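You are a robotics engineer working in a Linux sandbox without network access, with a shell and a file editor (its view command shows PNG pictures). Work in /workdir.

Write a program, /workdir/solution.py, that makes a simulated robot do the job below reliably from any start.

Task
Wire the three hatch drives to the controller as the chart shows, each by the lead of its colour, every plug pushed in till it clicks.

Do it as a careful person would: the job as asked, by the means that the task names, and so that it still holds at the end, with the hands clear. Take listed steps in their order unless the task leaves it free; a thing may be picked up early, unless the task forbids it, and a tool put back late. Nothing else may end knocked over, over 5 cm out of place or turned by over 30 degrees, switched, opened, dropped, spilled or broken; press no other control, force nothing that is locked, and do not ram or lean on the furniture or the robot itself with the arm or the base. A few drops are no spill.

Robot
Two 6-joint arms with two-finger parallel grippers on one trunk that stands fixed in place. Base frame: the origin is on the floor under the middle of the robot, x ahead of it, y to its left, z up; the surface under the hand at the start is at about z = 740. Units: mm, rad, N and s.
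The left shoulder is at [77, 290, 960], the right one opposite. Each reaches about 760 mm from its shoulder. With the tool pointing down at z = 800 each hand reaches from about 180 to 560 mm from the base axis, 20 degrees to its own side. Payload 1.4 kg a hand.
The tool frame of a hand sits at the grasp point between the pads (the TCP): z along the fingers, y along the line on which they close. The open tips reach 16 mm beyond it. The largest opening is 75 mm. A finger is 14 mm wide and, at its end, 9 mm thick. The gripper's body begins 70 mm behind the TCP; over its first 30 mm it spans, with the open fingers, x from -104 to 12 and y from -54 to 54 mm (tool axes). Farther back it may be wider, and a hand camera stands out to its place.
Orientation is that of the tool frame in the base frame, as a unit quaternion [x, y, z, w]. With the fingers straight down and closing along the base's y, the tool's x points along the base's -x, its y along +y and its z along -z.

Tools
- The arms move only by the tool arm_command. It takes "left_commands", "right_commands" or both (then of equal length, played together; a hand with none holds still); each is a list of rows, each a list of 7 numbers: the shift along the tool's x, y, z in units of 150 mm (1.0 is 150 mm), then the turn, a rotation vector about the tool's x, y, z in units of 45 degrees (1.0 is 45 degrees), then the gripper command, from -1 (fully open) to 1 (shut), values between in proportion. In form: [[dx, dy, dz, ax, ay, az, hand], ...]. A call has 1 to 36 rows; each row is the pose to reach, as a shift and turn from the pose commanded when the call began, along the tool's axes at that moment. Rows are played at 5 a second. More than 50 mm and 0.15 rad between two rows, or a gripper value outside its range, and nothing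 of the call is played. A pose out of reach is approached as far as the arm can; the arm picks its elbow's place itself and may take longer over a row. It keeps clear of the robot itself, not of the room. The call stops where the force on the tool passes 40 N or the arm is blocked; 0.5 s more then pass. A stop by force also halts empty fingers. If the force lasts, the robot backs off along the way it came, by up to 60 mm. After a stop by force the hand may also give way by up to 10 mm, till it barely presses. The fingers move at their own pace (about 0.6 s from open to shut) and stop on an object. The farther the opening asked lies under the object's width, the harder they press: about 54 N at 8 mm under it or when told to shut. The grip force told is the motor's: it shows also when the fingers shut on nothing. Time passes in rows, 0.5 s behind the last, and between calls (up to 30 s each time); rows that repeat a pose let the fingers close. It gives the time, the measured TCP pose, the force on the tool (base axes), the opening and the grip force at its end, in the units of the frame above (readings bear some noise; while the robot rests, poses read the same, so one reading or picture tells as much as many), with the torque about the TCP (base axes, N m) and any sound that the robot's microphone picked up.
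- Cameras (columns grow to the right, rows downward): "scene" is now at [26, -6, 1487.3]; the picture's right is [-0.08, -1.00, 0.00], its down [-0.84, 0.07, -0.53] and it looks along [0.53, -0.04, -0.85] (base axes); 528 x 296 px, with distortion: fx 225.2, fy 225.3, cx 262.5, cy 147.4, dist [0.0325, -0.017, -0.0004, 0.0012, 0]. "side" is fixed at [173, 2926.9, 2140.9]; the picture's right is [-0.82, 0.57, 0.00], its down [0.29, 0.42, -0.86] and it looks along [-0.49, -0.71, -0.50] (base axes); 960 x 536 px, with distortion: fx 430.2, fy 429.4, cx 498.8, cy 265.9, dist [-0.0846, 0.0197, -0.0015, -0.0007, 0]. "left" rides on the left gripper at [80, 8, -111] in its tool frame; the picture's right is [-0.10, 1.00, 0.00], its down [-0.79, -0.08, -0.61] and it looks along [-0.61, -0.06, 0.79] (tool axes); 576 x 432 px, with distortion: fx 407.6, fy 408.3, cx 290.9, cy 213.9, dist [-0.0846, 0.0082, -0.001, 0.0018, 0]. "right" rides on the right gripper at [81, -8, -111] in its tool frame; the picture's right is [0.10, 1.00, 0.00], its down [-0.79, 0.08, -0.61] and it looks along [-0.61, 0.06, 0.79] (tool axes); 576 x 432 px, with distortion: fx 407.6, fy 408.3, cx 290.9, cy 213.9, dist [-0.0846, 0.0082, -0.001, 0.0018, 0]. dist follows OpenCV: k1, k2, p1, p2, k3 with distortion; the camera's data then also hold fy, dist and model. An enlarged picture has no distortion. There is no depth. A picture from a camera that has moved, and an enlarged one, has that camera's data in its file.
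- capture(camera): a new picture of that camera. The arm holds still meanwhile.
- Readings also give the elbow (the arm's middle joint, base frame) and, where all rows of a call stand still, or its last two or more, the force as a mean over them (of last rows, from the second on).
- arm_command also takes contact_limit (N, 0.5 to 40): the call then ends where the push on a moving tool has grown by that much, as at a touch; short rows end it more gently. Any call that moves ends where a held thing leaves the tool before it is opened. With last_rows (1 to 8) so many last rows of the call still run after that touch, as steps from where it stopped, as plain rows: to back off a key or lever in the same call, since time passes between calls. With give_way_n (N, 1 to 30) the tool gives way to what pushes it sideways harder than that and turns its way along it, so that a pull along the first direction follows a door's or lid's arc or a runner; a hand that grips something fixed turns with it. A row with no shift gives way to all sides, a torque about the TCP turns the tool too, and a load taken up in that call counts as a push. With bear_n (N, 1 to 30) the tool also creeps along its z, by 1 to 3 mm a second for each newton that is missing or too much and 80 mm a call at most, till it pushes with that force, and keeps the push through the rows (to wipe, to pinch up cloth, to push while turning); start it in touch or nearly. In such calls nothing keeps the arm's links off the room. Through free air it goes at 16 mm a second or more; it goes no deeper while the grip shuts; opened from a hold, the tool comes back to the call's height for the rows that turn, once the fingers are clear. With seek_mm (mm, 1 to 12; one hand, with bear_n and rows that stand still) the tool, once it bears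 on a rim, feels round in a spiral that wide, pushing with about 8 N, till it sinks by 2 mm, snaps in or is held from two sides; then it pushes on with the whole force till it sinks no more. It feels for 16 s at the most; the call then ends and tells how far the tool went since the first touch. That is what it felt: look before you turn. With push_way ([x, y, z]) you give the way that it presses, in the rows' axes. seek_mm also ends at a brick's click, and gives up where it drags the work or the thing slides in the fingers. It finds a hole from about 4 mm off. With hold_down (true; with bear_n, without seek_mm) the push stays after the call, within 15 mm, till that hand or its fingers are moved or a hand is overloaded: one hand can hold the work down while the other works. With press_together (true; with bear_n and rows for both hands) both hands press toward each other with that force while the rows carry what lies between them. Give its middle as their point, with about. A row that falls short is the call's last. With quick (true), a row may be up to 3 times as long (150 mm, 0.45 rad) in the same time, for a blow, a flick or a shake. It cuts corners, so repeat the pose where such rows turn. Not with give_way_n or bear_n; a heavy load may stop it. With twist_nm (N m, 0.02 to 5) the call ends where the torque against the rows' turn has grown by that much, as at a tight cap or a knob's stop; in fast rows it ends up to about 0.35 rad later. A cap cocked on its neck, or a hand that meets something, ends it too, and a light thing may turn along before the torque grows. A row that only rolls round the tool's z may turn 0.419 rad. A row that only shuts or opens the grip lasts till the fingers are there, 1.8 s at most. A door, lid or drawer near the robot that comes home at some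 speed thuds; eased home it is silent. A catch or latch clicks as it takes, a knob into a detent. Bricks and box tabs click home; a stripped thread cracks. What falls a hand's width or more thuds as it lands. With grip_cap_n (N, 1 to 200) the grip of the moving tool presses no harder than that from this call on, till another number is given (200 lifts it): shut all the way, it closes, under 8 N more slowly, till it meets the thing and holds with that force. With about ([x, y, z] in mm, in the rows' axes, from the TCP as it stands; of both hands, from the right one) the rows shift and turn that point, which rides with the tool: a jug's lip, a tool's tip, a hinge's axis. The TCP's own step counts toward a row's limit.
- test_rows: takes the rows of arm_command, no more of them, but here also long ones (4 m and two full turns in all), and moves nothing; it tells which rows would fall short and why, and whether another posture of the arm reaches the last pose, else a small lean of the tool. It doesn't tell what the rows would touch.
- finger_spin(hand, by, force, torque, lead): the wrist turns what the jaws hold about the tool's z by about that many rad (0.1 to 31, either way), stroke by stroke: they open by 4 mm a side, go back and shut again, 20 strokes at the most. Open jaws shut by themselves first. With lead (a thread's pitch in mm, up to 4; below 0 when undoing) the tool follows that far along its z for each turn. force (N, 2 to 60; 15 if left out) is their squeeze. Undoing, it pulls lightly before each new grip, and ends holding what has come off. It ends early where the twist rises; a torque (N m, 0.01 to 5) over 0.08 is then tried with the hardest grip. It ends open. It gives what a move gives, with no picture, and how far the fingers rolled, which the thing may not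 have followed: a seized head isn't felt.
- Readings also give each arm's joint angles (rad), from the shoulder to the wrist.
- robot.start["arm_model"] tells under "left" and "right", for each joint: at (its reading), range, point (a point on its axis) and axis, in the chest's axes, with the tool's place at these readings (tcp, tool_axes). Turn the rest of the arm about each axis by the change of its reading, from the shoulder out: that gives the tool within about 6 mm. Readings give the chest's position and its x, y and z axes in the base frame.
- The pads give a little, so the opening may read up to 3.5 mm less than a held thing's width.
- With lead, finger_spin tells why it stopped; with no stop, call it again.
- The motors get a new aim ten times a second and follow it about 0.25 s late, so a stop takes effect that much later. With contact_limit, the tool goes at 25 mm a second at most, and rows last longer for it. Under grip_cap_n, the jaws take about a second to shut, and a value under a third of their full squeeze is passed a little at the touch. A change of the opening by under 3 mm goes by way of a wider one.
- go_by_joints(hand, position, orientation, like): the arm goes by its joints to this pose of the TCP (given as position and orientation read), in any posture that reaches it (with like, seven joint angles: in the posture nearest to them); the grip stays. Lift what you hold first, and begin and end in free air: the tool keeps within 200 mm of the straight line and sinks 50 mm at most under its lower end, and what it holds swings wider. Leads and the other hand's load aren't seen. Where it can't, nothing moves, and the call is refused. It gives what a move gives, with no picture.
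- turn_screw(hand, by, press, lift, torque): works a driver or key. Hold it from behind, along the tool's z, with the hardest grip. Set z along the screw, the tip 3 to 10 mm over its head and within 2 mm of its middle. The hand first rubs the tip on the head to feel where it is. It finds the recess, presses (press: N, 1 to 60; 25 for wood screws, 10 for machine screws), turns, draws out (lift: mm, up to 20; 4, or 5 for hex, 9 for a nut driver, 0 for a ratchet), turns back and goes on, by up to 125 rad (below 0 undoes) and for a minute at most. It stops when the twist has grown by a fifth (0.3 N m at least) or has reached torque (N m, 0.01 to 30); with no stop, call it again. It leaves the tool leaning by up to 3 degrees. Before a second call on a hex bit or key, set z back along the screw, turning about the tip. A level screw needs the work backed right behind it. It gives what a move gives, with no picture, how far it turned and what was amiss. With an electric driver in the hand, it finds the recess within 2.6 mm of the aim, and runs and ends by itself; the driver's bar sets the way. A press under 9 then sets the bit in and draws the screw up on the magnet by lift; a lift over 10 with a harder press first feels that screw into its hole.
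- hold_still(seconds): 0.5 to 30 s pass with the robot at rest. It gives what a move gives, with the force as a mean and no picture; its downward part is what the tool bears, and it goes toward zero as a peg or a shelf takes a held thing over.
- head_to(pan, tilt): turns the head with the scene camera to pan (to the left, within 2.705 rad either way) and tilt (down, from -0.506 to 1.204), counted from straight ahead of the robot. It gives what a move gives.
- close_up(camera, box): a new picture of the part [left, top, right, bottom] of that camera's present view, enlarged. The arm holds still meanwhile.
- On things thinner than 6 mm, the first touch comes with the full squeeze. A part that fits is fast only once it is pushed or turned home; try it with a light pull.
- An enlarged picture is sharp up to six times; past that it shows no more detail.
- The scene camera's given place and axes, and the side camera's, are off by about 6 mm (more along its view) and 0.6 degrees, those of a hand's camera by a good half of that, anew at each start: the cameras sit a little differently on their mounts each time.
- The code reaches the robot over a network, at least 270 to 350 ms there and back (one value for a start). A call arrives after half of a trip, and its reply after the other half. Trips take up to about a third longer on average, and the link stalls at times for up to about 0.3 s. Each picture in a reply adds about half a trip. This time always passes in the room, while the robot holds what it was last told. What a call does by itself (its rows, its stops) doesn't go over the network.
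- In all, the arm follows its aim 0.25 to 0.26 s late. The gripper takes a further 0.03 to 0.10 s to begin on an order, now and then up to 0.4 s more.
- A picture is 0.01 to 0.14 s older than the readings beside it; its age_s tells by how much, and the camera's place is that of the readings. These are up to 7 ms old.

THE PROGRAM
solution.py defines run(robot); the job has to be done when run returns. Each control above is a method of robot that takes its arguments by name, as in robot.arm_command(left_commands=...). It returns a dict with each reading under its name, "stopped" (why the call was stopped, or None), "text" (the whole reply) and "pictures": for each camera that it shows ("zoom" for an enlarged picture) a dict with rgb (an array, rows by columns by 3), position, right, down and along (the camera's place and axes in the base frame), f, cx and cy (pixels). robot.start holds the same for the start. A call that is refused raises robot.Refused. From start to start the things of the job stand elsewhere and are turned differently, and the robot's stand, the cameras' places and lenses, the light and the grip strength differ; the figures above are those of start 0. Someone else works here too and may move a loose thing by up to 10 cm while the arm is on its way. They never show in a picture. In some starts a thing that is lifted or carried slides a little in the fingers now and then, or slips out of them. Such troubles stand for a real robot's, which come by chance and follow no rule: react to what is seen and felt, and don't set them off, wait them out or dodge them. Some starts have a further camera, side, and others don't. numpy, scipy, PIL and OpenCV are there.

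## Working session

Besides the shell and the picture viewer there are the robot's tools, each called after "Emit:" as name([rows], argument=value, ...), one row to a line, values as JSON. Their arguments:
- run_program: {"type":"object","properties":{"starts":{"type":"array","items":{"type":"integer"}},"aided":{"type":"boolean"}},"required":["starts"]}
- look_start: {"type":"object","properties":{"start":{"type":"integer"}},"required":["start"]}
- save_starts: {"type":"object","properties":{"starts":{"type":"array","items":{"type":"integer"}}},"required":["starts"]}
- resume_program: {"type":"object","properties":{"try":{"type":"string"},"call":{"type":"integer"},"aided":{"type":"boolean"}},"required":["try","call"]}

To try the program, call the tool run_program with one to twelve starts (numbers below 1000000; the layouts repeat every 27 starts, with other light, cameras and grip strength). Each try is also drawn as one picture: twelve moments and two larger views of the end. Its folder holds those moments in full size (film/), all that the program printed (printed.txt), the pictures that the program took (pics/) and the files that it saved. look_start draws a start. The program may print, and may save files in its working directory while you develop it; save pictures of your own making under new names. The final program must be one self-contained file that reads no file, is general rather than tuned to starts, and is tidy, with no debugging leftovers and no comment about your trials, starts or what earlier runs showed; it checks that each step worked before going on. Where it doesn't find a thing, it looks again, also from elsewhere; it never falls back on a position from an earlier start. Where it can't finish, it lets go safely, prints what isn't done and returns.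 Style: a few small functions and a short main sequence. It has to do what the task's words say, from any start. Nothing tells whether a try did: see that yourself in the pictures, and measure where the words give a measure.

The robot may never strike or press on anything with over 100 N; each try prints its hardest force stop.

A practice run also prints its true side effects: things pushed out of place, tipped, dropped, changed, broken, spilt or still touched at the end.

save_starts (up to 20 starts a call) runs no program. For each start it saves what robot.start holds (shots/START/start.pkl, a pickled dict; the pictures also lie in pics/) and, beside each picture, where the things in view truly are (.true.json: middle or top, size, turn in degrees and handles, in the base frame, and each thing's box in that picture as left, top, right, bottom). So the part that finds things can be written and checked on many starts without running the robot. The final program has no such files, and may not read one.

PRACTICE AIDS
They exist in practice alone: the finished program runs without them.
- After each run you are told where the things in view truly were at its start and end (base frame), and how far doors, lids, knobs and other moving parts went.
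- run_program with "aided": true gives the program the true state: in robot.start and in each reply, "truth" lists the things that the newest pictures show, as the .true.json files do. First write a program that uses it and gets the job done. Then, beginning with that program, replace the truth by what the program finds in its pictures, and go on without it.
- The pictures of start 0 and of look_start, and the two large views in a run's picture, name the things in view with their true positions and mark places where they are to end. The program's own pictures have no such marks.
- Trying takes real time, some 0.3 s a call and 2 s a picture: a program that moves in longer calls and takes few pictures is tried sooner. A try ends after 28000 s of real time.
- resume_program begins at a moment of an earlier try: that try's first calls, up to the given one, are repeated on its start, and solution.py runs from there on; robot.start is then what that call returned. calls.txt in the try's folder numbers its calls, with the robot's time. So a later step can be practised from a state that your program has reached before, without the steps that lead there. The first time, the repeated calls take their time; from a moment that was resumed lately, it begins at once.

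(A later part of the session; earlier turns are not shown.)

```bash
cd /workdir && sed -n 481,1000p dev/main.py
```

```text
    def approach(self, tool, way, within):
        """Go exactly to a pose. Coming along the same way each time, the joints trail alike, so a miss can be made up."""
        goal = self.angles_for(tool)
        run_up = goal - self.angles_for(rigid(-5 * way) @ tool)
        start = goal - np.sign(run_up) * np.maximum(np.abs(run_up), 0.005)
        for _ in range(4):
            if not self.play(self.glide(self.angles(), start, 12) + self.glide(start, goal, 3.5)):
                return
            dbg.moved(self, tool, within, _)  #D
            if norm(np.cross(apply(self.tool(), FINGERTIP) - apply(tool, FINGERTIP), way)) < within:
                return
            self.aim = self.posture(goal + FRICTION * np.sign(run_up) + 0.7 * (self.angles() - goal)).tool

    def step(self, shift):
        """The joints' present aim, and their turn for a small shift of the tool."""
        tool = self.tool()
        return self.solve(self.aim, self.angles()), self.angles_for(rigid(shift) @ tool) - self.angles_for(tool)

    def advance(self, shift, pace):
        """Go on along the way of the last approach."""
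        aimed, step = self.step(shift)
        shares = np.r_[np.linspace(0, 1, int(norm(shift) / pace) + 2)[1:], 1]
        return self.play([self.posture(aimed + share * step).tool for share in shares])

    def push(self, point, depth):
        """Go on along +x till it clicks. The aim leads so that the soft joints press at the point without tilting the hand."""
        aimed, step = self.step(depth * AHEAD)
        posture = self.posture(aimed)
        give = np.cross(posture.spindles, point - posture.pivots)[:, 0] / STIFFNESS
        for forces in (range(2, 17, 2), (19, 22, 25)):
            finished = self.play([self.posture(aimed + min(1, force / 10) * step + force * give).tool for force in forces])
            dbg.say(" pressed", self.held() - point, self.sounds, self.read("force"))  #D
            if self.clicked() or not finished:
                break
        if finished:
            self.play([self.posture(aimed + step + force * give).tool for force in (10, 4, 0)])

    def clicked(self):
        return any("snap" in sound or "click" in sound for sound in self.sounds)

    def rise(self):
        if self.tool()[2, 3] < TRAVEL_LEVEL - 10:
            self.move(overhead(self.tool()), pace=15)

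    def travel(self, tool):
        """Go up, across above the boxes, and down."""
        self.rise()
        self.move(overhead(tool))
        if tool[2, 3] < TRAVEL_LEVEL:
            self.move(tool, pace=15)

    def open_to(self, opening):
        self.opening, self.hold = opening, None
        self.play([self.aim])

    def held(self):
        """Where the plug in the fingers is."""
        return apply(self.tool(), self.hold[:3, 3])

    def park(self):
        place = hand([280, self.sign * 330, 980])
        if norm(self.tool()[:3, 3] - place[:3, 3]) > 40:
            self.travel(place)

    def face(self, point, distance=280, pitches=(10, 0, 20, -10, 30), yaw=None):
        """Bring a point into the camera's view, clear of the fingers, if the arm can."""
        if yaw is None:
            yaw = np.degrees(np.arctan2(*(point - self.pivots[0])[1::-1])) / 2
        for pitch in pitches:
            tool = hand(point, yaw, pitch) @ rigid(-self.mount[:3, 3] - distance * CLEAR_RAY)
            if tool[0, 3] > 200 and self.reaches(tool):
                self.travel(tool)
                return True
        return False

    def look(self):
        return Picture(self.robot.capture(camera=self.side)["pictures"][self.side], self)

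    def zoom(self, point, width):
        """An enlarged picture that spans that many mm round a point."""
        local = apply(inv(self.tool() @ self.mount @ mount_error(self.errors)), point)
        flat, camera, size = local[:2] / local[2], self.camera, np.array(self.camera["rgb"].shape[1::-1])
        pixel = [camera["cx"], camera["cy"]] + camera["f"] * flat * (1 + camera["dist"][0] * flat @ flat)
        half = size / 2 * np.clip(width * camera["f"] / local[2] / size[0], 1 / 6, 1)
        pixel = np.clip(pixel, half, size - half)
        reply = self.robot.close_up(camera=self.side, box=np.r_[pixel - half, pixel + half].astype(int).tolist())
        return Picture(reply["pictures"]["zoom"], self)


class Survey:
    """Rings and plugs seen from many poses. That each must stand in one place tells the arm's errors."""

    OPEN_TIPS = np.array([[6.2, -39.4, 15.6], [6.2, 39.4, 15.6]])

    def __init__(self, arm):
        self.arm, self.pictures, self.sightings, self.kinds, self.places = arm, [], [], [], np.zeros((0, 3))

    def look_from(self, x, y, z, yaw, pitch):
        self.arm.travel(hand([x, self.arm.sign * y, z], self.arm.sign * yaw, pitch))
        picture = self.arm.look()
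        self.pictures.append(picture)
        for pixel in find_rings(picture):
            self.note(picture, "ring", picture.on_level(pixel, SOCKET_LEVEL))
        for colour in COLOURS:
            for plug in find_plugs(picture, colour):
                self.note(picture, colour, np.r_[plug[:2, 3], PLUG_LEVEL])
        if self.sightings:
            self.calibrate()

    def note(self, picture, kind, place):
        same = [mark for mark, known in enumerate(self.places) if self.kinds[mark] == kind and norm((known - place) * [0.6, 1, 1]) < 30]
        if not same:
            self.kinds.append(kind)
            self.places = np.r_[self.places, [place]]
        self.sightings.append((picture, (same + [len(self.kinds) - 1])[0], picture.project(place)))

    def calibrate(self):
        arm, (pictures, marks, pixels), lens = self.arm, zip(*self.sightings), self.pictures[0].lens
        postures = Posture(*map(np.array, zip(*(picture.posture for picture in pictures))))
        poses_read, middle = np.array([picture.pose_read for picture in pictures]), arm.posture(MIDDLE_ANGLES)
        tips = apply(inv(arm.mount), self.OPEN_TIPS) @ lens.T
        pixels = np.r_[pixels, find_fingertips(self.pictures, tips[:, :2] / tips[:, 2:])]

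        def misfit(x):
            errors, places = x[:22], np.c_[x[22:].reshape(-1, 2), self.places[:, 2]]
            seen = apply(inv(true_camera(postures, poses_read, errors)), places[list(marks)])
            seen = np.r_[seen, apply(inv(arm.mount @ mount_error(errors)), self.OPEN_TIPS)] @ lens.T
            drift = (bend(middle, errors) @ middle.tool - middle.tool)[:3, 3]
            return (seen[:, :2] / seen[:, 2:] - pixels).ravel() / 1.2, np.r_[(errors - USUAL_ERRORS) / ERROR_SPREAD, drift / 3]
        x = minimise(misfit, np.r_[arm.errors, self.places[:, :2].ravel()], 4)
        arm.errors, self.places[:, :2] = x[:22], x[22:].reshape(-1, 2)
        self.fit = np.median(np.abs(misfit(x)[0])), misfit(x)[0][-4:]  #D

    def found(self, kind):
        """Places of that kind, from the arm's own side inward."""
        return sorted((place for known, place in zip(self.kinds, self.places) if known == kind), key=lambda place: -self.arm.sign * place[1])

    def sockets(self):
        """Three evenly spaced rings in a row, from left to right, or none."""
        rows = [np.array(row[::self.arm.sign]) for row in combinations(self.found("ring"), 3)]
        rows = [row for row in rows if np.ptp(row[:, 0]) < 15 and abs(row[:, 1] @ [1, -2, 1]) < 12 and row[0, 1] - row[1, 1] > 45]
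        return next((list(row) for row in rows if row[0, 0] < min(row[0, 0] for row in rows) + 50), [])

    def spots(self):
        """Places on the table before the sockets, from which all of it on this side is seen."""
        first, _, last = self.sockets()
        return [np.array([first[0] - back, y, PLUG_LEVEL]) for back in (70, 190) for y in np.linspace(first[1] + 90, last[1] - 100, 4)]


def survey(arm):
    seen = Survey(arm)
    for view in SURVEY:
        seen.look_from(*view)
    for view in MORE_SURVEY:
        if not seen.sockets():
            seen.look_from(*view)
    dbg.say(arm.side, "sockets", np.array(seen.sockets()).ravel(), "fit", *seen.fit, len(seen.pictures), len(seen.sightings), "mount", arm.errors[16:])  #D
    if not seen.sockets():
        raise Trouble(f"the sockets on the {arm.side} were not found")
    arm.park()
    return seen


# The job

@dataclass(eq=False)
class End:
    """One end of a lead, and the socket that it belongs in."""
    colour: str
    name: str
    arm: Arm
    socket: np.ndarray
    lies: np.ndarray  # where the plug was last known to be
    spots: list  # where else to look for it
    room: np.ndarray = None  # table map of the distance to the other leads
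    seated: bool = False

    def facing(self, x, y=0.0, z=0.0):
        return rigid(self.socket + [x, y, z])

    def room_at(self, points):
        return sample(self.room, np.atleast_2d(points)[:, :2] - TABLE_MAP[:2, 2]).min()


def plan(left, right):
    """The six ends: those nearest to the boxes first, and last the one that strings the longest lead across."""
    right.park()
    drives, controller = survey(left), survey(right)
    if drives.sockets()[-1][1] < controller.sockets()[0][1] + 30:
        raise Trouble("the drives could not be told from the controller")
    chart = read_chart(right, controller.sockets()[1])
    dbg.say("chart", chart)  #D
    ends = []
    for number, (colour, letter) in enumerate(chart):
        for seen, index, name in ((drives, number, f"drive {number + 1}"), (controller, "ABC".index(letter), f"controller {letter}")):
            socket = seen.sockets()[index]
            lies = next((place for place in seen.found(colour) if place[0] < socket[0] - 12), socket * [1, 1, 0] + [-120, 0, PLUG_LEVEL])
            ends.append(End(colour, name, seen.arm, socket, lies, seen.spots()))
    longest = max(COLOURS, key=lambda colour: np.ptp([end.socket[1] for end in ends if end.colour == colour]))
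    ends.sort(key=lambda end: end.socket[0] - end.lies[0])
    last = [end for end in ends if end.colour == longest][-1]
    return sorted(ends, key=lambda end: end is last)


def obstacles(ends):
    """Lower and upper corners of the boxes and of the plugs that stick out of them."""
    boxes = [end.socket + [[0, -47, -50], [120, 47, BOX_TOP - SOCKET_LEVEL]] for end in ends]
    return np.array(boxes + [end.socket + [[-55, -8, -15], [0, 8, 8]] for end in ends if end.seated])


def locate(end):
    """Look for the plug where it was last, then all over this arm's side of the table."""
    arm = end.arm
    for spot in [end.lies] + sorted(end.spots, key=lambda spot: norm(spot - end.lies)):
        if not arm.face(spot):
            continue
        picture = arm.look()
        dbg.show(picture, "find " + end.name)  #D
        for plug in find_plugs(picture, end.colour):
            if plug[0, 3] < end.socket[0] - 10 and arm.sign * plug[1, 3] > -80:
                others = np.any([picture.mask(colour) for colour in COLOURS if colour != end.colour], 0)
                end.lies, end.room = plug[:3, 3], depth_inside(~picture.table_map(others))
                dbg.say(" found", plug[:3, 3], heading(plug), dbg.truth(end))  #D
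                return plug
    raise Impasse("the plug was not found")


def can_grip(end, plug, grip, boxes, gap, margin=0.05):
    tool = plug @ grip.pose
    if grip.height < 0 and end.room_at(apply(tool, FINGERTIP + np.outer([-14, -11, 11, 14], [0, 1, 0]))) < 1:
        return False
    if any(clearance(raised(tool, height), grip.opening, boxes) < gap for height in (0, 25, 50, 75)):
        return False
    return end.arm.reaches(tool, margin) and end.arm.reaches(overhead(tool), margin)


def choose_grip(end, plug, boxes, shift_first):
    """If possible a grip that serves for plugging in, else one from above for moving the plug to a better place."""
    skews = sorted(range(-32, 33, 4), key=abs)
    serving = [Grip(pitch, -4.5, skew) for pitches in ([40], [35, 45]) for skew in skews[:13] for pitch in pitches]
    moving = [Grip(pitch, -1, skew, roll) for skew in skews for roll in (0, 8, -8, 15, -15) for pitch in (0, 15, -15)]
    for grips, gap in [(serving, 6)] * (not shift_first) + [(moving, 6), (moving, 3), (moving, 0), (serving, 3)]:
        for grip in grips:
            if can_grip(end, plug, grip, boxes, gap):
                return grip
    raise Impasse("the plug lies out of reach")


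def hover(end, plug, boxes, shift_first):
    """Bring the open fingers over the plug and measure it from there."""
    arm, grip = end.arm, choose_grip(end, plug, boxes, shift_first)
    for _ in range(3):
        above = raised(plug @ grip.pose, 30)
        if norm((above - arm.tool())[:3] * [40, 40, 40, 1]) < 14:
            break
        arm.opening = grip.opening
        arm.travel(above)
        dbg.store(plug=plug, colour=end.colour, kind="hover", arm=arm)  #D
        plug, share = fit_lying_plug(arm.zoom(plug[:3, 3], 75), end.colour, plug)
        dbg.keep(f"hover {end.name}"); dbg.say(" hover", tuple(grip), plug[:3, 3], heading(plug), "tilt", np.degrees(plug[2, :2]), f"{share:.2f}", dbg.truth(end))  #D
        if share < 0.45:
            raise Trouble("the plug was not where it had been seen")
        if not can_grip(end, plug, grip, boxes, 2, 0.02):
            grip = choose_grip(end, plug, boxes, shift_first)
    return plug, grip


def pick(end, boxes, shift_first):
    arm = end.arm
    plug, grip = hover(end, locate(end), boxes, shift_first)
    target, arm.opening = plug @ grip.pose, grip.opening
    arm.approach(raised(target, 17), DOWN, within=2)
    arm.advance((arm.tool() - target)[2, 3] * DOWN, pace=5)
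    dbg.say(" down", (arm.tool() - target)[:3, 3], dbg.truth(end))  #D
    if norm((arm.tool() - target)[:3, 3]) > 6:
        raise Trouble("the fingers did not get down beside the plug")
    arm.open_to(0)
    dbg.say(" width", arm.read("grip_width"))  #D
    if not 11 < arm.read("grip_width") < 19:
        raise Trouble("the fingers did not close on the plug alone")
    arm.hold = inv(Grip(grip.pitch, grip.height).pose)
    arm.rise()


def check_hold(end, boxes):
    """The plug must sit firmly in the fingers, and so that they stay clear of the box when it is home."""
    arm = end.arm
    if arm.read("grip_width") < 11:
        raise Trouble("the plug slipped out of the fingers")
    along, _, height = apply(inv(arm.hold), FINGERTIP)
    home = end.facing(-BODY[0]) @ inv(arm.hold)
    firm = arm.read("grip_width") < 15.2 and along > -16 and height < 2
    if not (firm and clearance(home, 2 * BODY[1], boxes) > 1 and arm.reaches(home, 0.01)):
        raise Trouble("the plug needs a new grip")


def measure_hold(end, boxes):
    """See how the plug sits in the fingers now: first its place, then its tilt."""
    arm, tool = end.arm, end.arm.tool()
    picture = arm.zoom(arm.held(), 60)
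    dbg.store(plug=tool @ arm.hold, colour=end.colour, kind="hold", arm=arm, after=True)  #D
    plug, _ = fit_plug(picture, end.colour, tool @ arm.hold, [4, 0.5, 4, 0.7, 0.7, 0.7], 5)
    plug, share = fit_plug(picture, end.colour, plug, [2, 0.3, 2, 0.5, 4, 0.5], 2)
    dbg.keep(f"hold {end.name}", 1); dbg.say(" hold tip", apply(inv(inv(tool) @ plug), FINGERTIP), "pitch", np.degrees(np.arcsin((inv(tool) @ plug)[2, 0])), f"{share:.2f}", "tilt", np.degrees(plug[2, 0]))  #D
    if share < 0.15:
        raise Trouble("the plug is not seen in the fingers")
    arm.hold = inv(tool) @ plug
    check_hold(end, boxes)


def measure_socket(end, spread, reach):
    """See where the socket is now. Tells how much of its ring was in view."""
    arm = end.arm
    picture = arm.zoom(end.socket, 65)
    dbg.store(socket=end.socket, colour=end.colour, kind="ring", arm=arm, after=True)  #D
    socket, share = fit_ring(picture, end.socket, spread, reach)
    dbg.keep(f"ring {end.name}"); dbg.say(" ring", socket, f"{share:.2f} rel", arm.held() - socket, dbg.truth(end, True))  #D
    if share > 0.25:
        end.socket = socket
    return share


def line_up(end, boxes, y, z):
    """Bring the pin just before the socket. From a little below, the ring shows between the fingers."""
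    arm = end.arm
    for _ in range(3):
        arm.approach(end.facing(-47, 0, -5) @ inv(arm.hold), AHEAD, within=2.5)
        measure_hold(end, boxes)
        measure_socket(end, [0.7, 2, 2], 3)
        if norm(arm.held() - end.facing(-47, 0, -5)[:3, 3]) < 5:
            break
    arm.approach(end.facing(-31, y, z) @ inv(arm.hold), AHEAD, within=1.3)


def press_home(end):
    """Slide the pin in and push. Tells whether the plug clicked."""
    arm = end.arm
    arm.sounds.clear()
    dbg.say(" before", arm.held() - end.socket, dbg.peek(end))  #D
    arm.advance((end.socket[0] - 22 - arm.held()[0]) * AHEAD, pace=2.5)
    dbg.say(" slid", arm.held() - end.socket, dbg.peek(end))  #D
    arm.push(end.socket, depth=8.5)
    return arm.clicked()


def insert(end, boxes):
    arm = end.arm
    check_hold(end, boxes)
    for aside in (-22, 22, -38):
        arm.travel(end.facing(-55, arm.sign * aside, 60) @ inv(arm.hold))
        measure_hold(end, boxes)
        if measure_socket(end, [5, 5, 4], 8) > 0.6:
            break
    for y, z in ((0, 0), (0, 0), (0, -1.5), (0, 1.5)):
        line_up(end, boxes, y, z)
        if press_home(end):
            end.seated = True
            return
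    raise Trouble("the plug did not click")


def resting_place(end, boxes):
    """A free spot before the boxes, near where the plug lay, at which it can be gripped well."""
    arm = end.arm
    shifts = sorted(product(range(-40, 31, 10), range(-120, 21, 20)), key=norm)
    plugs = [frame([end.socket[0] - 95 + x, end.lies[1] + arm.sign * y, PLUG_LEVEL], arm.sign * yaw) for x, y in shifts for yaw in (50, 30)]
    for wanted, plug in product((30, 18, -1), plugs):
        tool = plug @ inv(arm.hold)
        if end.room_at(plug[:3, 3]) > wanted and clearance(tool, 30, boxes) > 8 and arm.reaches(tool):
            if can_grip(end, plug, Grip(40, 0), boxes, 12, 0.15):
                return plug
    return plugs[0]


def let_go(end, boxes):
    """Release the plug, on the table unless it is in its socket, and take the hand away."""
    arm = end.arm
    if not end.seated and arm.hold is not None and arm.read("grip_width") > 3:
        if arm.tool()[2, 3] < BOX_TOP:
            arm.move(rigid(-25 * AHEAD) @ arm.tool(), pace=8)
        plug = resting_place(end, boxes)
        dbg.say(" put down", plug[:3, 3], heading(plug))  #D
        arm.travel(raised(plug, 15) @ inv(arm.hold))
        arm.move(raised(plug, 2) @ inv(arm.hold), pace=4)
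        end.lies = plug[:3, 3]
    arm.open_to(max(arm.opening, 28))
    arm.rise()


def connect(end, ends):
    boxes, missed = obstacles(ends), False
    for _ in range(5):
        dbg.say(end.colour, end.name, "try", _, "t", end.arm.readings["time_s"])  #D
        try:
            pick(end, boxes, shift_first=missed)
            insert(end, boxes)
        except Trouble as trouble:
            print(f"{end.colour} plug for {end.name}: {trouble}")
            dbg.say("TROUBLE", trouble)  #D
            missed = not missed and "fingers did not" in str(trouble)
            if isinstance(trouble, Impasse):
                return
        let_go(end, boxes)
        if end.seated:
            return


def still_seated(end):
    place = end.facing(-BODY[0])
    if not end.arm.face(place[:3, 3], 260, (20, 10, 30, 0)):
        return True
    plug, share = fit_plug(end.arm.zoom(place[:3, 3], 90), end.colour, place, [5, 5, 2, 2, 2, 2], 6)
    dbg.keep(f"check {end.name}"); dbg.say("check", end.name, plug[:3, 3] - end.socket, f"{share:.2f}", dbg.truth(end, True))  #D
    return share > 0.3


def in_turn(ends, arms):
    """The ends one by one, each with the other arm out of the way."""
    for end in ends:
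        next(arm for arm in arms if arm is not end.arm).park()
        yield end


def wire(ends, arms):
    for _ in range(3):
        for end in in_turn([end for end in ends if not end.seated], arms):
            connect(end, ends)
        for end in in_turn(sorted((end for end in ends if end.seated), key=lambda end: end.socket[1]), arms):
            end.seated = still_seated(end)
        if all(end.seated for end in ends):
            return


@dbg.wrap  #D
def run(robot):
    arms, ends = (Arm(robot, "left"), Arm(robot, "right")), []
    try:
        ends = plan(*arms)
        wire(ends, arms)
    except (Trouble, robot.Refused) as trouble:
        print(f"Stopped: {trouble}")
    for arm in arms:
        arm.park()
    missing = [f"{end.colour} lead to {end.name}" for end in ends if not end.seated] if ends else ["all three leads"]
    print("Not done: " + ", ".join(missing) if missing else "All six plugs clicked home.")
```

```bash
cd /workdir && cat dev/dbg.py dev/build.sh; ls runs | tail -15; ls tmp | head -80
```

```text
import pickle, time, traceback, numpy as np, cv2
from scipy.spatial.transform import Rotation
np.set_printoptions(precision=1,suppress=True,linewidth=220)
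LIMIT=900; STORE=[]
class Abort(BaseException): pass
LOG=[]; TILES=[]; FITS=[]; OUT=[]; ECHO=False
class Proxy:
    def __init__(s,robot): s._r=robot; s.start=robot.start; s.Refused=robot.Refused; LOG.append(('start',{},robot.start))
    def __getattr__(s,n):
        def f(**k):
            r=getattr(s._r,n)(**k); q=dict(r)
            q['pictures']={c:{a:b for a,b in p.items() if a!='rgb'} for c,p in r.get('pictures',{}).items()}
            LOG.append((n,k,q))
            if r.get('time_s',0)>LIMIT: raise Abort()
            return r
        return f
def say(*a):
    t=f'{len(LOG)-1:3d} '+' '.join(f'{v:.1f}' if isinstance(v,float) else str(v) for v in a); OUT.append(t)
    if ECHO: print(t)
def truth(end,rel=False):
    for n,k,r in LOG[::-1]:
        if n in('capture','close_up'):
            ts=[t for t in r.get('truth',[]) if t['name']==end.colour+' plug']
            if not ts: return ''
            ref=end.socket if rel else end.lies
            t=min(ts,key=lambda t:np.linalg.norm(np.array(t['centre'])-ref))
            return f"T{np.array(t['centre']).astype(int)} {t['tilt']}"
def fit(p,model,edges,share): FITS.append((p,model,edges,share)); del FITS[:-6]
def tile(im,label):
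    im=cv2.resize(im,(384,288),interpolation=cv2.INTER_AREA); cv2.putText(im,f'{len(LOG)-1} {label}',(3,14),0,.5,(0,255,255),1); TILES.append(im)
def show(p,label): tile(p.rgb[...,::-1].copy(),label)
def patch(p):
    n=patch.n=getattr(patch,'n',-1)+1; TILES[-1][-48:,n%3*62:n%3*62+60]=cv2.resize(p,(60,48))[...,None]
def store(arm,after=False,**k): STORE.append(dict(k,call=len(LOG)-1 if after else len(LOG),side=arm.side,errors=arm.errors.copy(),readings={a:b for a,b in arm.readings.items() if a not in('pictures','truth')},hold=arm.hold))
def peek(end):
    if 'truth' not in LOG[0][2]: return ''
    end.arm.zoom(end.arm.held(),60); return truth(end,True)
def keep(label,last=6):
    if not FITS: return
    p=FITS[-1][0]; im=p.rgb[...,::-1].copy()
    for q,m,e,s in FITS[-last:]:
        if q is p:
            for a in m: cv2.circle(im,tuple(np.round(a).astype(int).tolist()),1,(255,0,255),-1)
            for a in e: cv2.circle(im,tuple(np.round(a).astype(int).tolist()),1,(0,255,0),-1)
    tile(im,label)
def reply(arm):
    r=arm.readings
    odd=[l for l in r['text'].splitlines() if not l.startswith(('time_s','left','right','chest','head pan','stops so'))]
    if odd: say('   !',' | '.join(odd)[:200])
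def moved(arm,tool,within,k):
    if 1: say('   mv',k,(arm.tool()-tool)[:3,3],np.degrees(Rotation.from_matrix(arm.tool()[:3,:3]@tool[:3,:3].T).as_rotvec()))
def save(prefix=''):
    open(prefix+'trace.txt','w').write('\n'.join(OUT)+'\n')
    for k in range(0,len(TILES),20):
        t=TILES[k:k+20]; t+=[t[0]*0]*(-len(t)%5); cv2.imwrite(f'{prefix}dbg{k//20}.jpg',np.vstack([np.hstack(t[i:i+5]) for i in range(0,len(t),5)]))
def wrap(run):
    def go(robot):
        for l in(LOG,TILES,FITS,OUT,STORE): l.clear()
        t=time.process_time()
        try: run(Proxy(robot))
        except Abort: say('ABORT'); print('ABORT')
        except Exception: say(traceback.format_exc()); raise
        finally:
            say('cpu',time.process_time()-t,'time',max(r.get('time_s',0) for _,_,r in LOG))
            if not ECHO: pickle.dump(LOG,open('log.pkl','wb')); pickle.dump(STORE,open('store.pkl','wb')); save()
    return go
#!/bin/bash
# build.sh dev|final
cd /workdir
if [ "$1" = final ]; then grep -v '#D$' dev/main.py > solution.py; else cp dev/main.py solution.py; fi
python3 -c "import solution" && wc -l solution.py
018_start8
019_start0
019_start4
020_start0
020_start1
020_start10
020_start12
020_start14
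020_start18
020_start19
020_start21
020_start23
020_start4
020_start6
020_start8
allx.pkl
ba.pkl
ba.py
ba2.py
ba3.py
ba4.py
ba5.py
ba_out.pkl
bias.py
drift.py
err.py
face.py
feas.py
feas2.py
fing.py
fric.py
hands.png
layouts.pkl
m.png
m2.png
map.py
mont.py
poses.pkl
poses.py
press.py
r1.py
reach.py
refit.py
scenes0.png
scenes1.png
scenes2.png
stiff.py
sysid.pkl
sysid.py
t1.py
t2.py
t3.py
t4.py
t5.py
t6.py
tips.py
z.pkl
```

```bash
cd /workdir && sed -i 's/^LIMIT=900/LIMIT=1100/' dev/dbg.py && bash dev/build.sh dev
```

```text
925 solution.py
```

Emit:
run_program(starts=[0,1,4,6,8,10,12,14,18,19,21,23], aided=true)

```text
start 0: the program ran to its end; ended at 724 s after 339 calls; force stops 0; side effects: none; picture: runs/021_start0/film.png
truly, at the start (base frame, mm): red lead middle [342.0, -54.0, 743.0]; red plug middle [362.0, 249.0, 747.0], turned 169.0 degrees; red plug middle [316.0, -357.0, 747.0], turned -157.0 degrees; yellow lead middle [458.0, 101.0, 744.0]; yellow plug middle [377.0, 387.0, 747.0], turned 36.0 degrees; yellow plug middle [517.0, -192.0, 748.0], turned -86.0 degrees; blue lead middle [473.0, 86.0, 744.0]; blue plug middle [435.0, 380.0, 747.0], turned -47.0 degrees; blue plug middle [469.0, -198.0, 747.0], turned -85.0 degrees
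truly, at the end (base frame, mm): red lead middle [476.0, 107.0, 775.0]; red plug middle [533.0, 378.0, 782.0], turned -8.0 degrees; red plug middle [533.0, -164.0, 782.0], turned -76.0 degrees; yellow lead middle [434.0, 2.0, 754.0]; yellow plug middle [534.0, 235.0, 782.0], turned -28.0 degrees; yellow plug middle [532.0, -230.0, 782.0], turned -120.0 degrees; blue lead middle [439.0, 18.0, 749.0]; blue plug middle [534.0, 91.0, 782.0], turned 95.0 degrees; blue plug middle [491.0, -232.0, 747.0], turned 12.0 degrees
yellow plug for controller C: the plug needs a new grip
blue plug for controller A: the plug was not found
red plug for drive 1: the plug needs a new grip
red plug for controller B: the plug needs a new grip
red plug for controller B: the plug needs a new grip
blue plug for controller A: the plug lies out of reach
blue plug for controller A: the plug lies out of reach
Not done: blue lead to controller A

start 1: the program ran to its end; ended at 1101 s after 549 calls; force stops 0; side effects: none; picture: runs/021_start1/film.png
truly, at the start (base frame, mm): red lead middle [463.0, -164.0, 744.0]; red plug middle [522.0, 133.0, 747.0], turned 144.0 degrees; red plug middle [427.0, -464.0, 747.0], turned 132.0 degrees; yellow lead middle [374.0, -51.0, 743.0]; yellow plug middle [413.0, 251.0, 747.0], turned -53.0 degrees; yellow plug middle [341.0, -353.0, 747.0], turned 122.0 degrees; blue lead middle [473.0, -144.0, 743.0]; blue plug middle [456.0, 159.0, 747.0], turned -17.0 degrees; blue plug middle [490.0, -445.0, 747.0], turned -109.0 degrees
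truly, at the end (base frame, mm): red lead middle [392.0, -134.0, 751.0]; red plug middle [513.0, 56.0, 747.0], turned -106.0 degrees; red plug middle [533.0, -314.0, 782.0], turned -123.0 degrees; yellow lead middle [440.0, -142.0, 753.0]; yellow plug middle [533.0, 85.0, 782.0], turned -17.0 degrees; yellow plug middle [532.0, -380.0, 782.0], turned -134.0 degrees; blue lead middle [382.0, -134.0, 754.0]; blue plug middle [532.0, -59.0, 782.0], turned 6.0 degrees; blue plug middle [534.0, -250.0, 782.0], turned 155.0 degrees
red plug for drive 1: the plug needs a new grip
red plug for drive 1: the plug needs a new grip
red plug for drive 1: the plug did not click
red plug for drive 1: the plug did not click
red plug for drive 1: the plug did not click
red plug for drive 1: the plug did not click
red plug for drive 1: the plug lies out of reach
ABORT

start 4: the program ran to its end; ended at 743 s after 336 calls; force stops 0; side effects: none; picture: runs/021_start4/film.png
truly, at the start (base frame, mm): red lead middle [283.0, -90.0, 743.0]; red plug middle [336.0, 209.0, 747.0], turned 162.0 degrees; red plug middle [225.0, -388.0, 747.0], turned -163.0 degrees; yellow lead middle [354.0, -112.0, 743.0]; yellow plug middle [412.0, 185.0, 747.0], turned -164.0 degrees; yellow plug middle [292.0, -406.0, 747.0], turned -122.0 degrees; blue lead middle [383.0, 21.0, 744.0]; blue plug middle [380.0, 316.0, 747.0], turned -76.0 degrees; blue plug middle [360.0, -257.0, 747.0], turned -60.0 degrees; wiring chart middle [709.0, -329.0, 873.0], turned -88.0 degrees
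truly, at the end (base frame, mm): red lead middle [382.0, 55.0, 777.0]; red plug middle [432.0, 328.0, 782.0], turned -35.0 degrees; red plug middle [434.0, -214.0, 782.0], turned -87.0 degrees; yellow lead middle [334.0, -47.0, 756.0]; yellow plug middle [433.0, 186.0, 781.0], turned 8.0 degrees; yellow plug middle [433.0, -280.0, 782.0], turned -138.0 degrees; blue lead middle [358.0, -18.0, 753.0]; blue plug middle [434.0, 41.0, 782.0], turned 78.0 degrees; blue plug middle [433.0, -150.0, 782.0], turned 90.0 degrees; wiring chart middle [709.0, -329.0, 873.0], turned -88.0 degrees
yellow plug for drive 2: the plug needs a new grip
yellow plug for drive 2: the plug lies out of reach
red plug for controller B: the plug needs a new grip
red plug for controller B: the plug did not click
red plug for controller B: the plug needs a new grip
All six plugs clicked home.

start 6: the program ran to its end; ended at 1100 s after 576 calls; force stops 0; side effects: hatch lead red a is still touched; picture: runs/021_start6/film.png
truly, at the start (base frame, mm): red lead middle [317.0, 53.0, 743.0]; red plug middle [330.0, -249.0, 747.0], turned 102.0 degrees; yellow lead middle [296.0, 156.0, 743.0]; yellow plug middle [285.0, -147.0, 747.0], turned -133.0 degrees; blue lead middle [370.0, 23.0, 743.0]; blue plug middle [348.0, 326.0, 747.0], turned -58.0 degrees; blue plug middle [386.0, -280.0, 747.0], turned -120.0 degrees
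truly, at the end (base frame, mm): red lead middle [372.0, 109.0, 773.0]; red plug middle [405.0, 379.0, 777.0], turned -33.0 degrees; red plug middle [432.0, -163.0, 781.0], turned 129.0 degrees; yellow lead middle [289.0, 54.0, 748.0]; yellow plug middle [434.0, 235.0, 782.0], turned -30.0 degrees; yellow plug middle [356.0, -206.0, 747.0], turned -79.0 degrees; blue lead middle [277.0, -3.0, 755.0]; blue plug middle [433.0, 90.0, 782.0], turned 36.0 degrees; blue plug middle [432.0, -100.0, 782.0], turned 132.0 degrees
blue plug for drive 3: the plug did not click
red plug for controller B: the plug needs a new grip
yellow plug for controller C: the plug needs a new grip
yellow plug for controller C: the plug did not click
yellow plug for controller C: the plug did not click
yellow plug for controller C: the plug did not click
yellow plug for controller C: the plug did not click
ABORT

start 8: the program ran to its end; ended at 1102 s after 572 calls; force stops 0; side effects: hatch lead red b is still touched; picture: runs/021_start8/film.png
truly, at the start (base frame, mm): red lead middle [404.0, 166.0, 744.0]; red plug middle [409.0, -134.0, 747.0], turned -177.0 degrees; yellow lead middle [383.0, 34.0, 744.0]; yellow plug middle [392.0, 333.0, 747.0], turned -169.0 degrees; yellow plug middle [386.0, -261.0, 747.0], turned -76.0 degrees; blue lead middle [501.0, 145.0, 743.0]; blue plug middle [495.0, 449.0, 747.0], turned -61.0 degrees; blue plug middle [501.0, -159.0, 747.0], turned -123.0 degrees
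truly, at the end (base frame, mm): red lead middle [417.0, 118.0, 750.0]; red plug middle [531.0, -115.0, 782.0], turned 78.0 degrees; blue lead middle [464.0, 51.0, 747.0]; blue plug middle [532.0, 140.0, 782.0], turned 164.0 degrees; blue plug middle [488.0, -193.0, 747.0], turned -41.0 degrees; wiring chart middle [834.0, -176.0, 873.0], turned -93.0 degrees
blue plug for controller A: the plug did not click
blue plug for controller A: the plug did not click
blue plug for controller A: the plug did not click
blue plug for controller A: the plug did not click
blue plug for controller A: the plug did not click
red plug for controller B: the plug needs a new grip
red plug for controller B: the plug did not click
red plug for controller B: the plug did not click
ABORT

start 10: the program ran to its end; ended at 936 s after 448 calls; force stops 0; side effects: none; picture: runs/021_start10/film.png
truly, at the start (base frame, mm): red lead middle [428.0, -4.0, 743.0]; red plug middle [414.0, 299.0, 747.0], turned 158.0 degrees; red plug middle [436.0, -308.0, 747.0], turned -166.0 degrees; yellow lead middle [382.0, 153.0, 744.0]; yellow plug middle [354.0, -147.0, 747.0], turned 118.0 degrees; blue lead middle [377.0, 25.0, 743.0]; blue plug middle [370.0, 328.0, 747.0], turned 64.0 degrees; blue plug middle [379.0, -278.0, 747.0], turned 78.0 degrees
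truly, at the end (base frame, mm): red lead middle [478.0, 108.0, 771.0]; red plug middle [533.0, 379.0, 782.0], turned -87.0 degrees; red plug middle [532.0, -163.0, 781.0], turned 127.0 degrees; yellow lead middle [459.0, 4.0, 763.0]; yellow plug middle [534.0, 235.0, 782.0], turned -8.0 degrees; blue lead middle [378.0, -1.0, 754.0]; blue plug middle [533.0, 90.0, 782.0], turned 19.0 degrees; blue plug middle [534.0, -100.0, 782.0], turned -172.0 degrees
blue plug for controller A: the plug did not click
blue plug for drive 3: the plug needs a new grip
yellow plug for controller C: the plug did not click
yellow plug for controller C: the fingers did not get down beside the plug
yellow plug for controller C: the plug needs a new grip
red plug for drive 1: the plug did not click
All six plugs clicked home.

start 12: the program ran to its end; ended at 729 s after 334 calls; force stops 0; side effects: none; picture: runs/021_start12/film.png
truly, at the start (base frame, mm): red lead middle [454.0, 10.0, 744.0]; red plug middle [512.0, 292.0, 747.0], turned -118.0 degrees; red plug middle [388.0, -276.0, 748.0], turned -105.0 degrees; yellow lead middle [360.0, -207.0, 743.0]; yellow plug middle [365.0, 96.0, 747.0], turned -142.0 degrees; yellow plug middle [390.0, -505.0, 747.0], turned -72.0 degrees; blue lead middle [421.0, -167.0, 743.0]; blue plug middle [476.0, 128.0, 747.0], turned 21.0 degrees; blue plug middle [356.0, -461.0, 748.0], turned -104.0 degrees
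truly, at the end (base frame, mm): red lead middle [474.0, -44.0, 763.0]; red plug middle [531.0, 228.0, 782.0], turned -99.0 degrees; red plug middle [532.0, -313.0, 782.0], turned -94.0 degrees; yellow lead middle [435.0, -155.0, 756.0]; yellow plug middle [532.0, 84.0, 782.0], turned -117.0 degrees; blue lead middle [464.0, -161.0, 756.0]; blue plug middle [534.0, -60.0, 782.0], turned 159.0 degrees; blue plug middle [534.0, -250.0, 782.0], turned 138.0 degrees
red plug for drive 1: the plug needs a new grip
blue plug for drive 3: the plug lies out of reach
yellow plug for drive 2: the plug needs a new grip
red plug for controller B: the plug did not click
blue plug for drive 3: the plug needs a new grip
All six plugs clicked home.

start 14: the program ran to its end; ended at 1101 s after 623 calls; force stops 0; side effects: none; picture: runs/021_start14/film.png
truly, at the start (base frame, mm): red lead middle [349.0, -32.0, 744.0]; red plug middle [419.0, 256.0, 747.0], turned 26.0 degrees; red plug middle [306.0, -325.0, 747.0], turned -119.0 degrees; yellow lead middle [360.0, 60.0, 743.0]; yellow plug middle [363.0, 357.0, 747.0], turned 24.0 degrees; yellow plug middle [362.0, -242.0, 747.0], turned 102.0 degrees; blue lead middle [465.0, 110.0, 743.0]; blue plug middle [447.0, 413.0, 747.0], turned -59.0 degrees; blue plug middle [477.0, -194.0, 747.0], turned -121.0 degrees
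truly, at the end (base frame, mm): red lead middle [323.0, 131.0, 744.0]; red plug middle [491.0, 314.0, 747.0], turned -105.0 degrees; red plug middle [333.0, -142.0, 747.0], turned -92.0 degrees; yellow lead middle [339.0, 96.0, 743.0]; yellow plug middle [409.0, 362.0, 748.0], turned -135.0 degrees; yellow plug middle [360.0, -201.0, 747.0], turned -71.0 degrees; blue lead middle [384.0, -7.0, 756.0]; blue plug middle [483.0, 91.0, 782.0], turned -46.0 degrees; blue plug middle [483.0, -100.0, 782.0], turned 153.0 degrees
blue plug for controller A: the fingers did not get down beside the plug
blue plug for controller A: the plug needs a new grip
blue plug for drive 3: the plug did not click
red plug for drive 1: the plug did not click
red plug for drive 1: the plug did not click
red plug for drive 1: the plug did not click
red plug for drive 1: the plug did not click
red plug for drive 1: the plug did not click
yellow plug for drive 2: the plug did not click
ABORT

start 18: the program ran to its end; ended at 1074 s after 538 calls; force stops 0; side effects: none; picture: runs/021_start18/film.png
truly, at the start (base frame, mm): red lead middle [386.0, 27.0, 744.0]; red plug middle [419.0, 327.0, 747.0], turned 7.0 degrees; red plug middle [378.0, -272.0, 747.0], turned -120.0 degrees; yellow lead middle [357.0, -122.0, 743.0]; yellow plug middle [327.0, 180.0, 747.0], turned 151.0 degrees; yellow plug middle [395.0, -424.0, 747.0], turned -101.0 degrees; blue lead middle [364.0, -47.0, 744.0]; blue plug middle [356.0, 250.0, 747.0], turned 109.0 degrees; blue plug middle [424.0, -341.0, 747.0], turned 53.0 degrees
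truly, at the end (base frame, mm): red lead middle [395.0, 61.0, 748.0]; red plug middle [532.0, 280.0, 781.0], turned 5.0 degrees; red plug middle [416.0, -228.0, 747.0], turned 43.0 degrees; yellow lead middle [432.0, -100.0, 762.0]; yellow plug middle [532.0, 136.0, 782.0], turned 151.0 degrees; yellow plug middle [533.0, -330.0, 782.0], turned -180.0 degrees; blue lead middle [401.0, -56.0, 754.0]; blue plug middle [533.0, -9.0, 782.0], turned 67.0 degrees; blue plug middle [532.0, -200.0, 782.0], turned 163.0 degrees
blue plug for drive 3: the plug did not click
blue plug for drive 3: the plug did not click
blue plug for drive 3: the plug did not click
blue plug for drive 3: the plug did not click
red plug for controller B: the plug was not found
red plug for controller B: the plug was not found
red plug for controller B: the plug was not found
Not done: red lead to controller B

start 19: the program ran to its end; ended at 893 s after 439 calls; force stops 0; side effects: none; picture: runs/021_start19/film.png
truly, at the start (base frame, mm): red lead middle [344.0, 28.0, 744.0]; red plug middle [356.0, 320.0, 747.0], turned -165.0 degrees; red plug middle [366.0, -265.0, 747.0], turned -114.0 degrees; yellow lead middle [245.0, 161.0, 743.0]; yellow plug middle [260.0, -142.0, 747.0], turned 131.0 degrees; blue lead middle [335.0, 144.0, 743.0]; blue plug middle [289.0, 441.0, 747.0], turned -71.0 degrees; blue plug middle [381.0, -153.0, 747.0], turned -71.0 degrees
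truly, at the end (base frame, mm): red lead middle [384.0, 158.0, 766.0]; red plug middle [434.0, 430.0, 782.0], turned -79.0 degrees; red plug middle [434.0, -113.0, 782.0], turned 115.0 degrees; yellow lead middle [336.0, 53.0, 754.0]; yellow plug middle [432.0, 285.0, 782.0], turned -14.0 degrees; yellow plug middle [432.0, -180.0, 782.0], turned -176.0 degrees; blue lead middle [383.0, 98.0, 765.0]; blue plug middle [433.0, 141.0, 782.0], turned -91.0 degrees; blue plug middle [433.0, -49.0, 782.0], turned 166.0 degrees
blue plug for drive 3: the plug did not click
yellow plug for controller C: the plug needs a new grip
yellow plug for drive 2: the plug did not click
red plug for drive 1: the plug did not click
All six plugs clicked home.

start 21: the program ran to its end; ended at 1106 s after 573 calls; force stops 0; side effects: none; picture: runs/021_start21/film.png
truly, at the start (base frame, mm): red lead middle [361.0, 65.0, 743.0]; red plug middle [379.0, -239.0, 749.0], turned 8.0 degrees; yellow lead middle [296.0, -88.0, 743.0]; yellow plug middle [274.0, 215.0, 747.0], turned -42.0 degrees; yellow plug middle [324.0, -390.0, 747.0], turned 133.0 degrees; blue lead middle [348.0, -108.0, 743.0]; blue plug middle [315.0, 193.0, 747.0], turned -68.0 degrees; blue plug middle [376.0, -410.0, 747.0], turned -175.0 degrees
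truly, at the end (base frame, mm): red lead middle [389.0, 31.0, 748.0]; red plug middle [413.0, 317.0, 748.0], turned -133.0 degrees; red plug middle [483.0, -214.0, 782.0], turned 109.0 degrees; yellow lead middle [388.0, -48.0, 755.0]; yellow plug middle [483.0, 185.0, 782.0], turned 2.0 degrees; yellow plug middle [484.0, -280.0, 782.0], turned -157.0 degrees; blue lead middle [328.0, -60.0, 755.0]; blue plug middle [483.0, 40.0, 782.0], turned 52.0 degrees; blue plug middle [484.0, -150.0, 782.0], turned 104.0 degrees
blue plug for drive 3: the plug did not click
blue plug for drive 3: the plug did not click
blue plug for drive 3: the plug did not click
red plug for controller B: the plug did not click
yellow plug for drive 2: the plug did not click
red plug for drive 1: the plug did not click
ABORT

start 23: the program ran to its end; ended at 751 s after 362 calls; force stops 0; side effects: none; picture: runs/021_start23/film.png
truly, at the start (base frame, mm): red lead middle [413.0, 32.0, 743.0]; red plug middle [407.0, 336.0, 747.0], turned 119.0 degrees; red plug middle [413.0, -272.0, 747.0], turned -167.0 degrees; yellow lead middle [326.0, -39.0, 744.0]; yellow plug middle [331.0, 259.0, 747.0], turned -74.0 degrees; yellow plug middle [339.0, -340.0, 747.0], turned -179.0 degrees; blue lead middle [351.0, -25.0, 743.0]; blue plug middle [420.0, 268.0, 747.0], turned -91.0 degrees; blue plug middle [278.0, -319.0, 747.0], turned -147.0 degrees; wiring chart middle [713.0, -306.0, 873.0], turned -82.0 degrees
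truly, at the end (base frame, mm): red lead middle [386.0, 9.0, 764.0]; red plug middle [434.0, 279.0, 782.0], turned -67.0 degrees; red plug middle [433.0, -263.0, 782.0], turned 176.0 degrees; yellow lead middle [337.0, -93.0, 754.0]; yellow plug middle [432.0, 135.0, 782.0], turned 166.0 degrees; yellow plug middle [433.0, -329.0, 781.0], turned -155.0 degrees; blue lead middle [342.0, -4.0, 753.0]; blue plug middle [425.0, 263.0, 747.0], turned -44.0 degrees; blue plug middle [434.0, -200.0, 782.0], turned 172.0 degrees; wiring chart middle [713.0, -306.0, 873.0], turned -82.0 degrees
blue plug for drive 3: the plug lies out of reach
red plug for controller B: the plug needs a new grip
yellow plug for drive 2: the plug did not click
red plug for drive 1: the plug did not click
blue plug for drive 3: the plug lies out of reach
blue plug for drive 3: the plug lies out of reach
Not done: blue lead to drive 3
```

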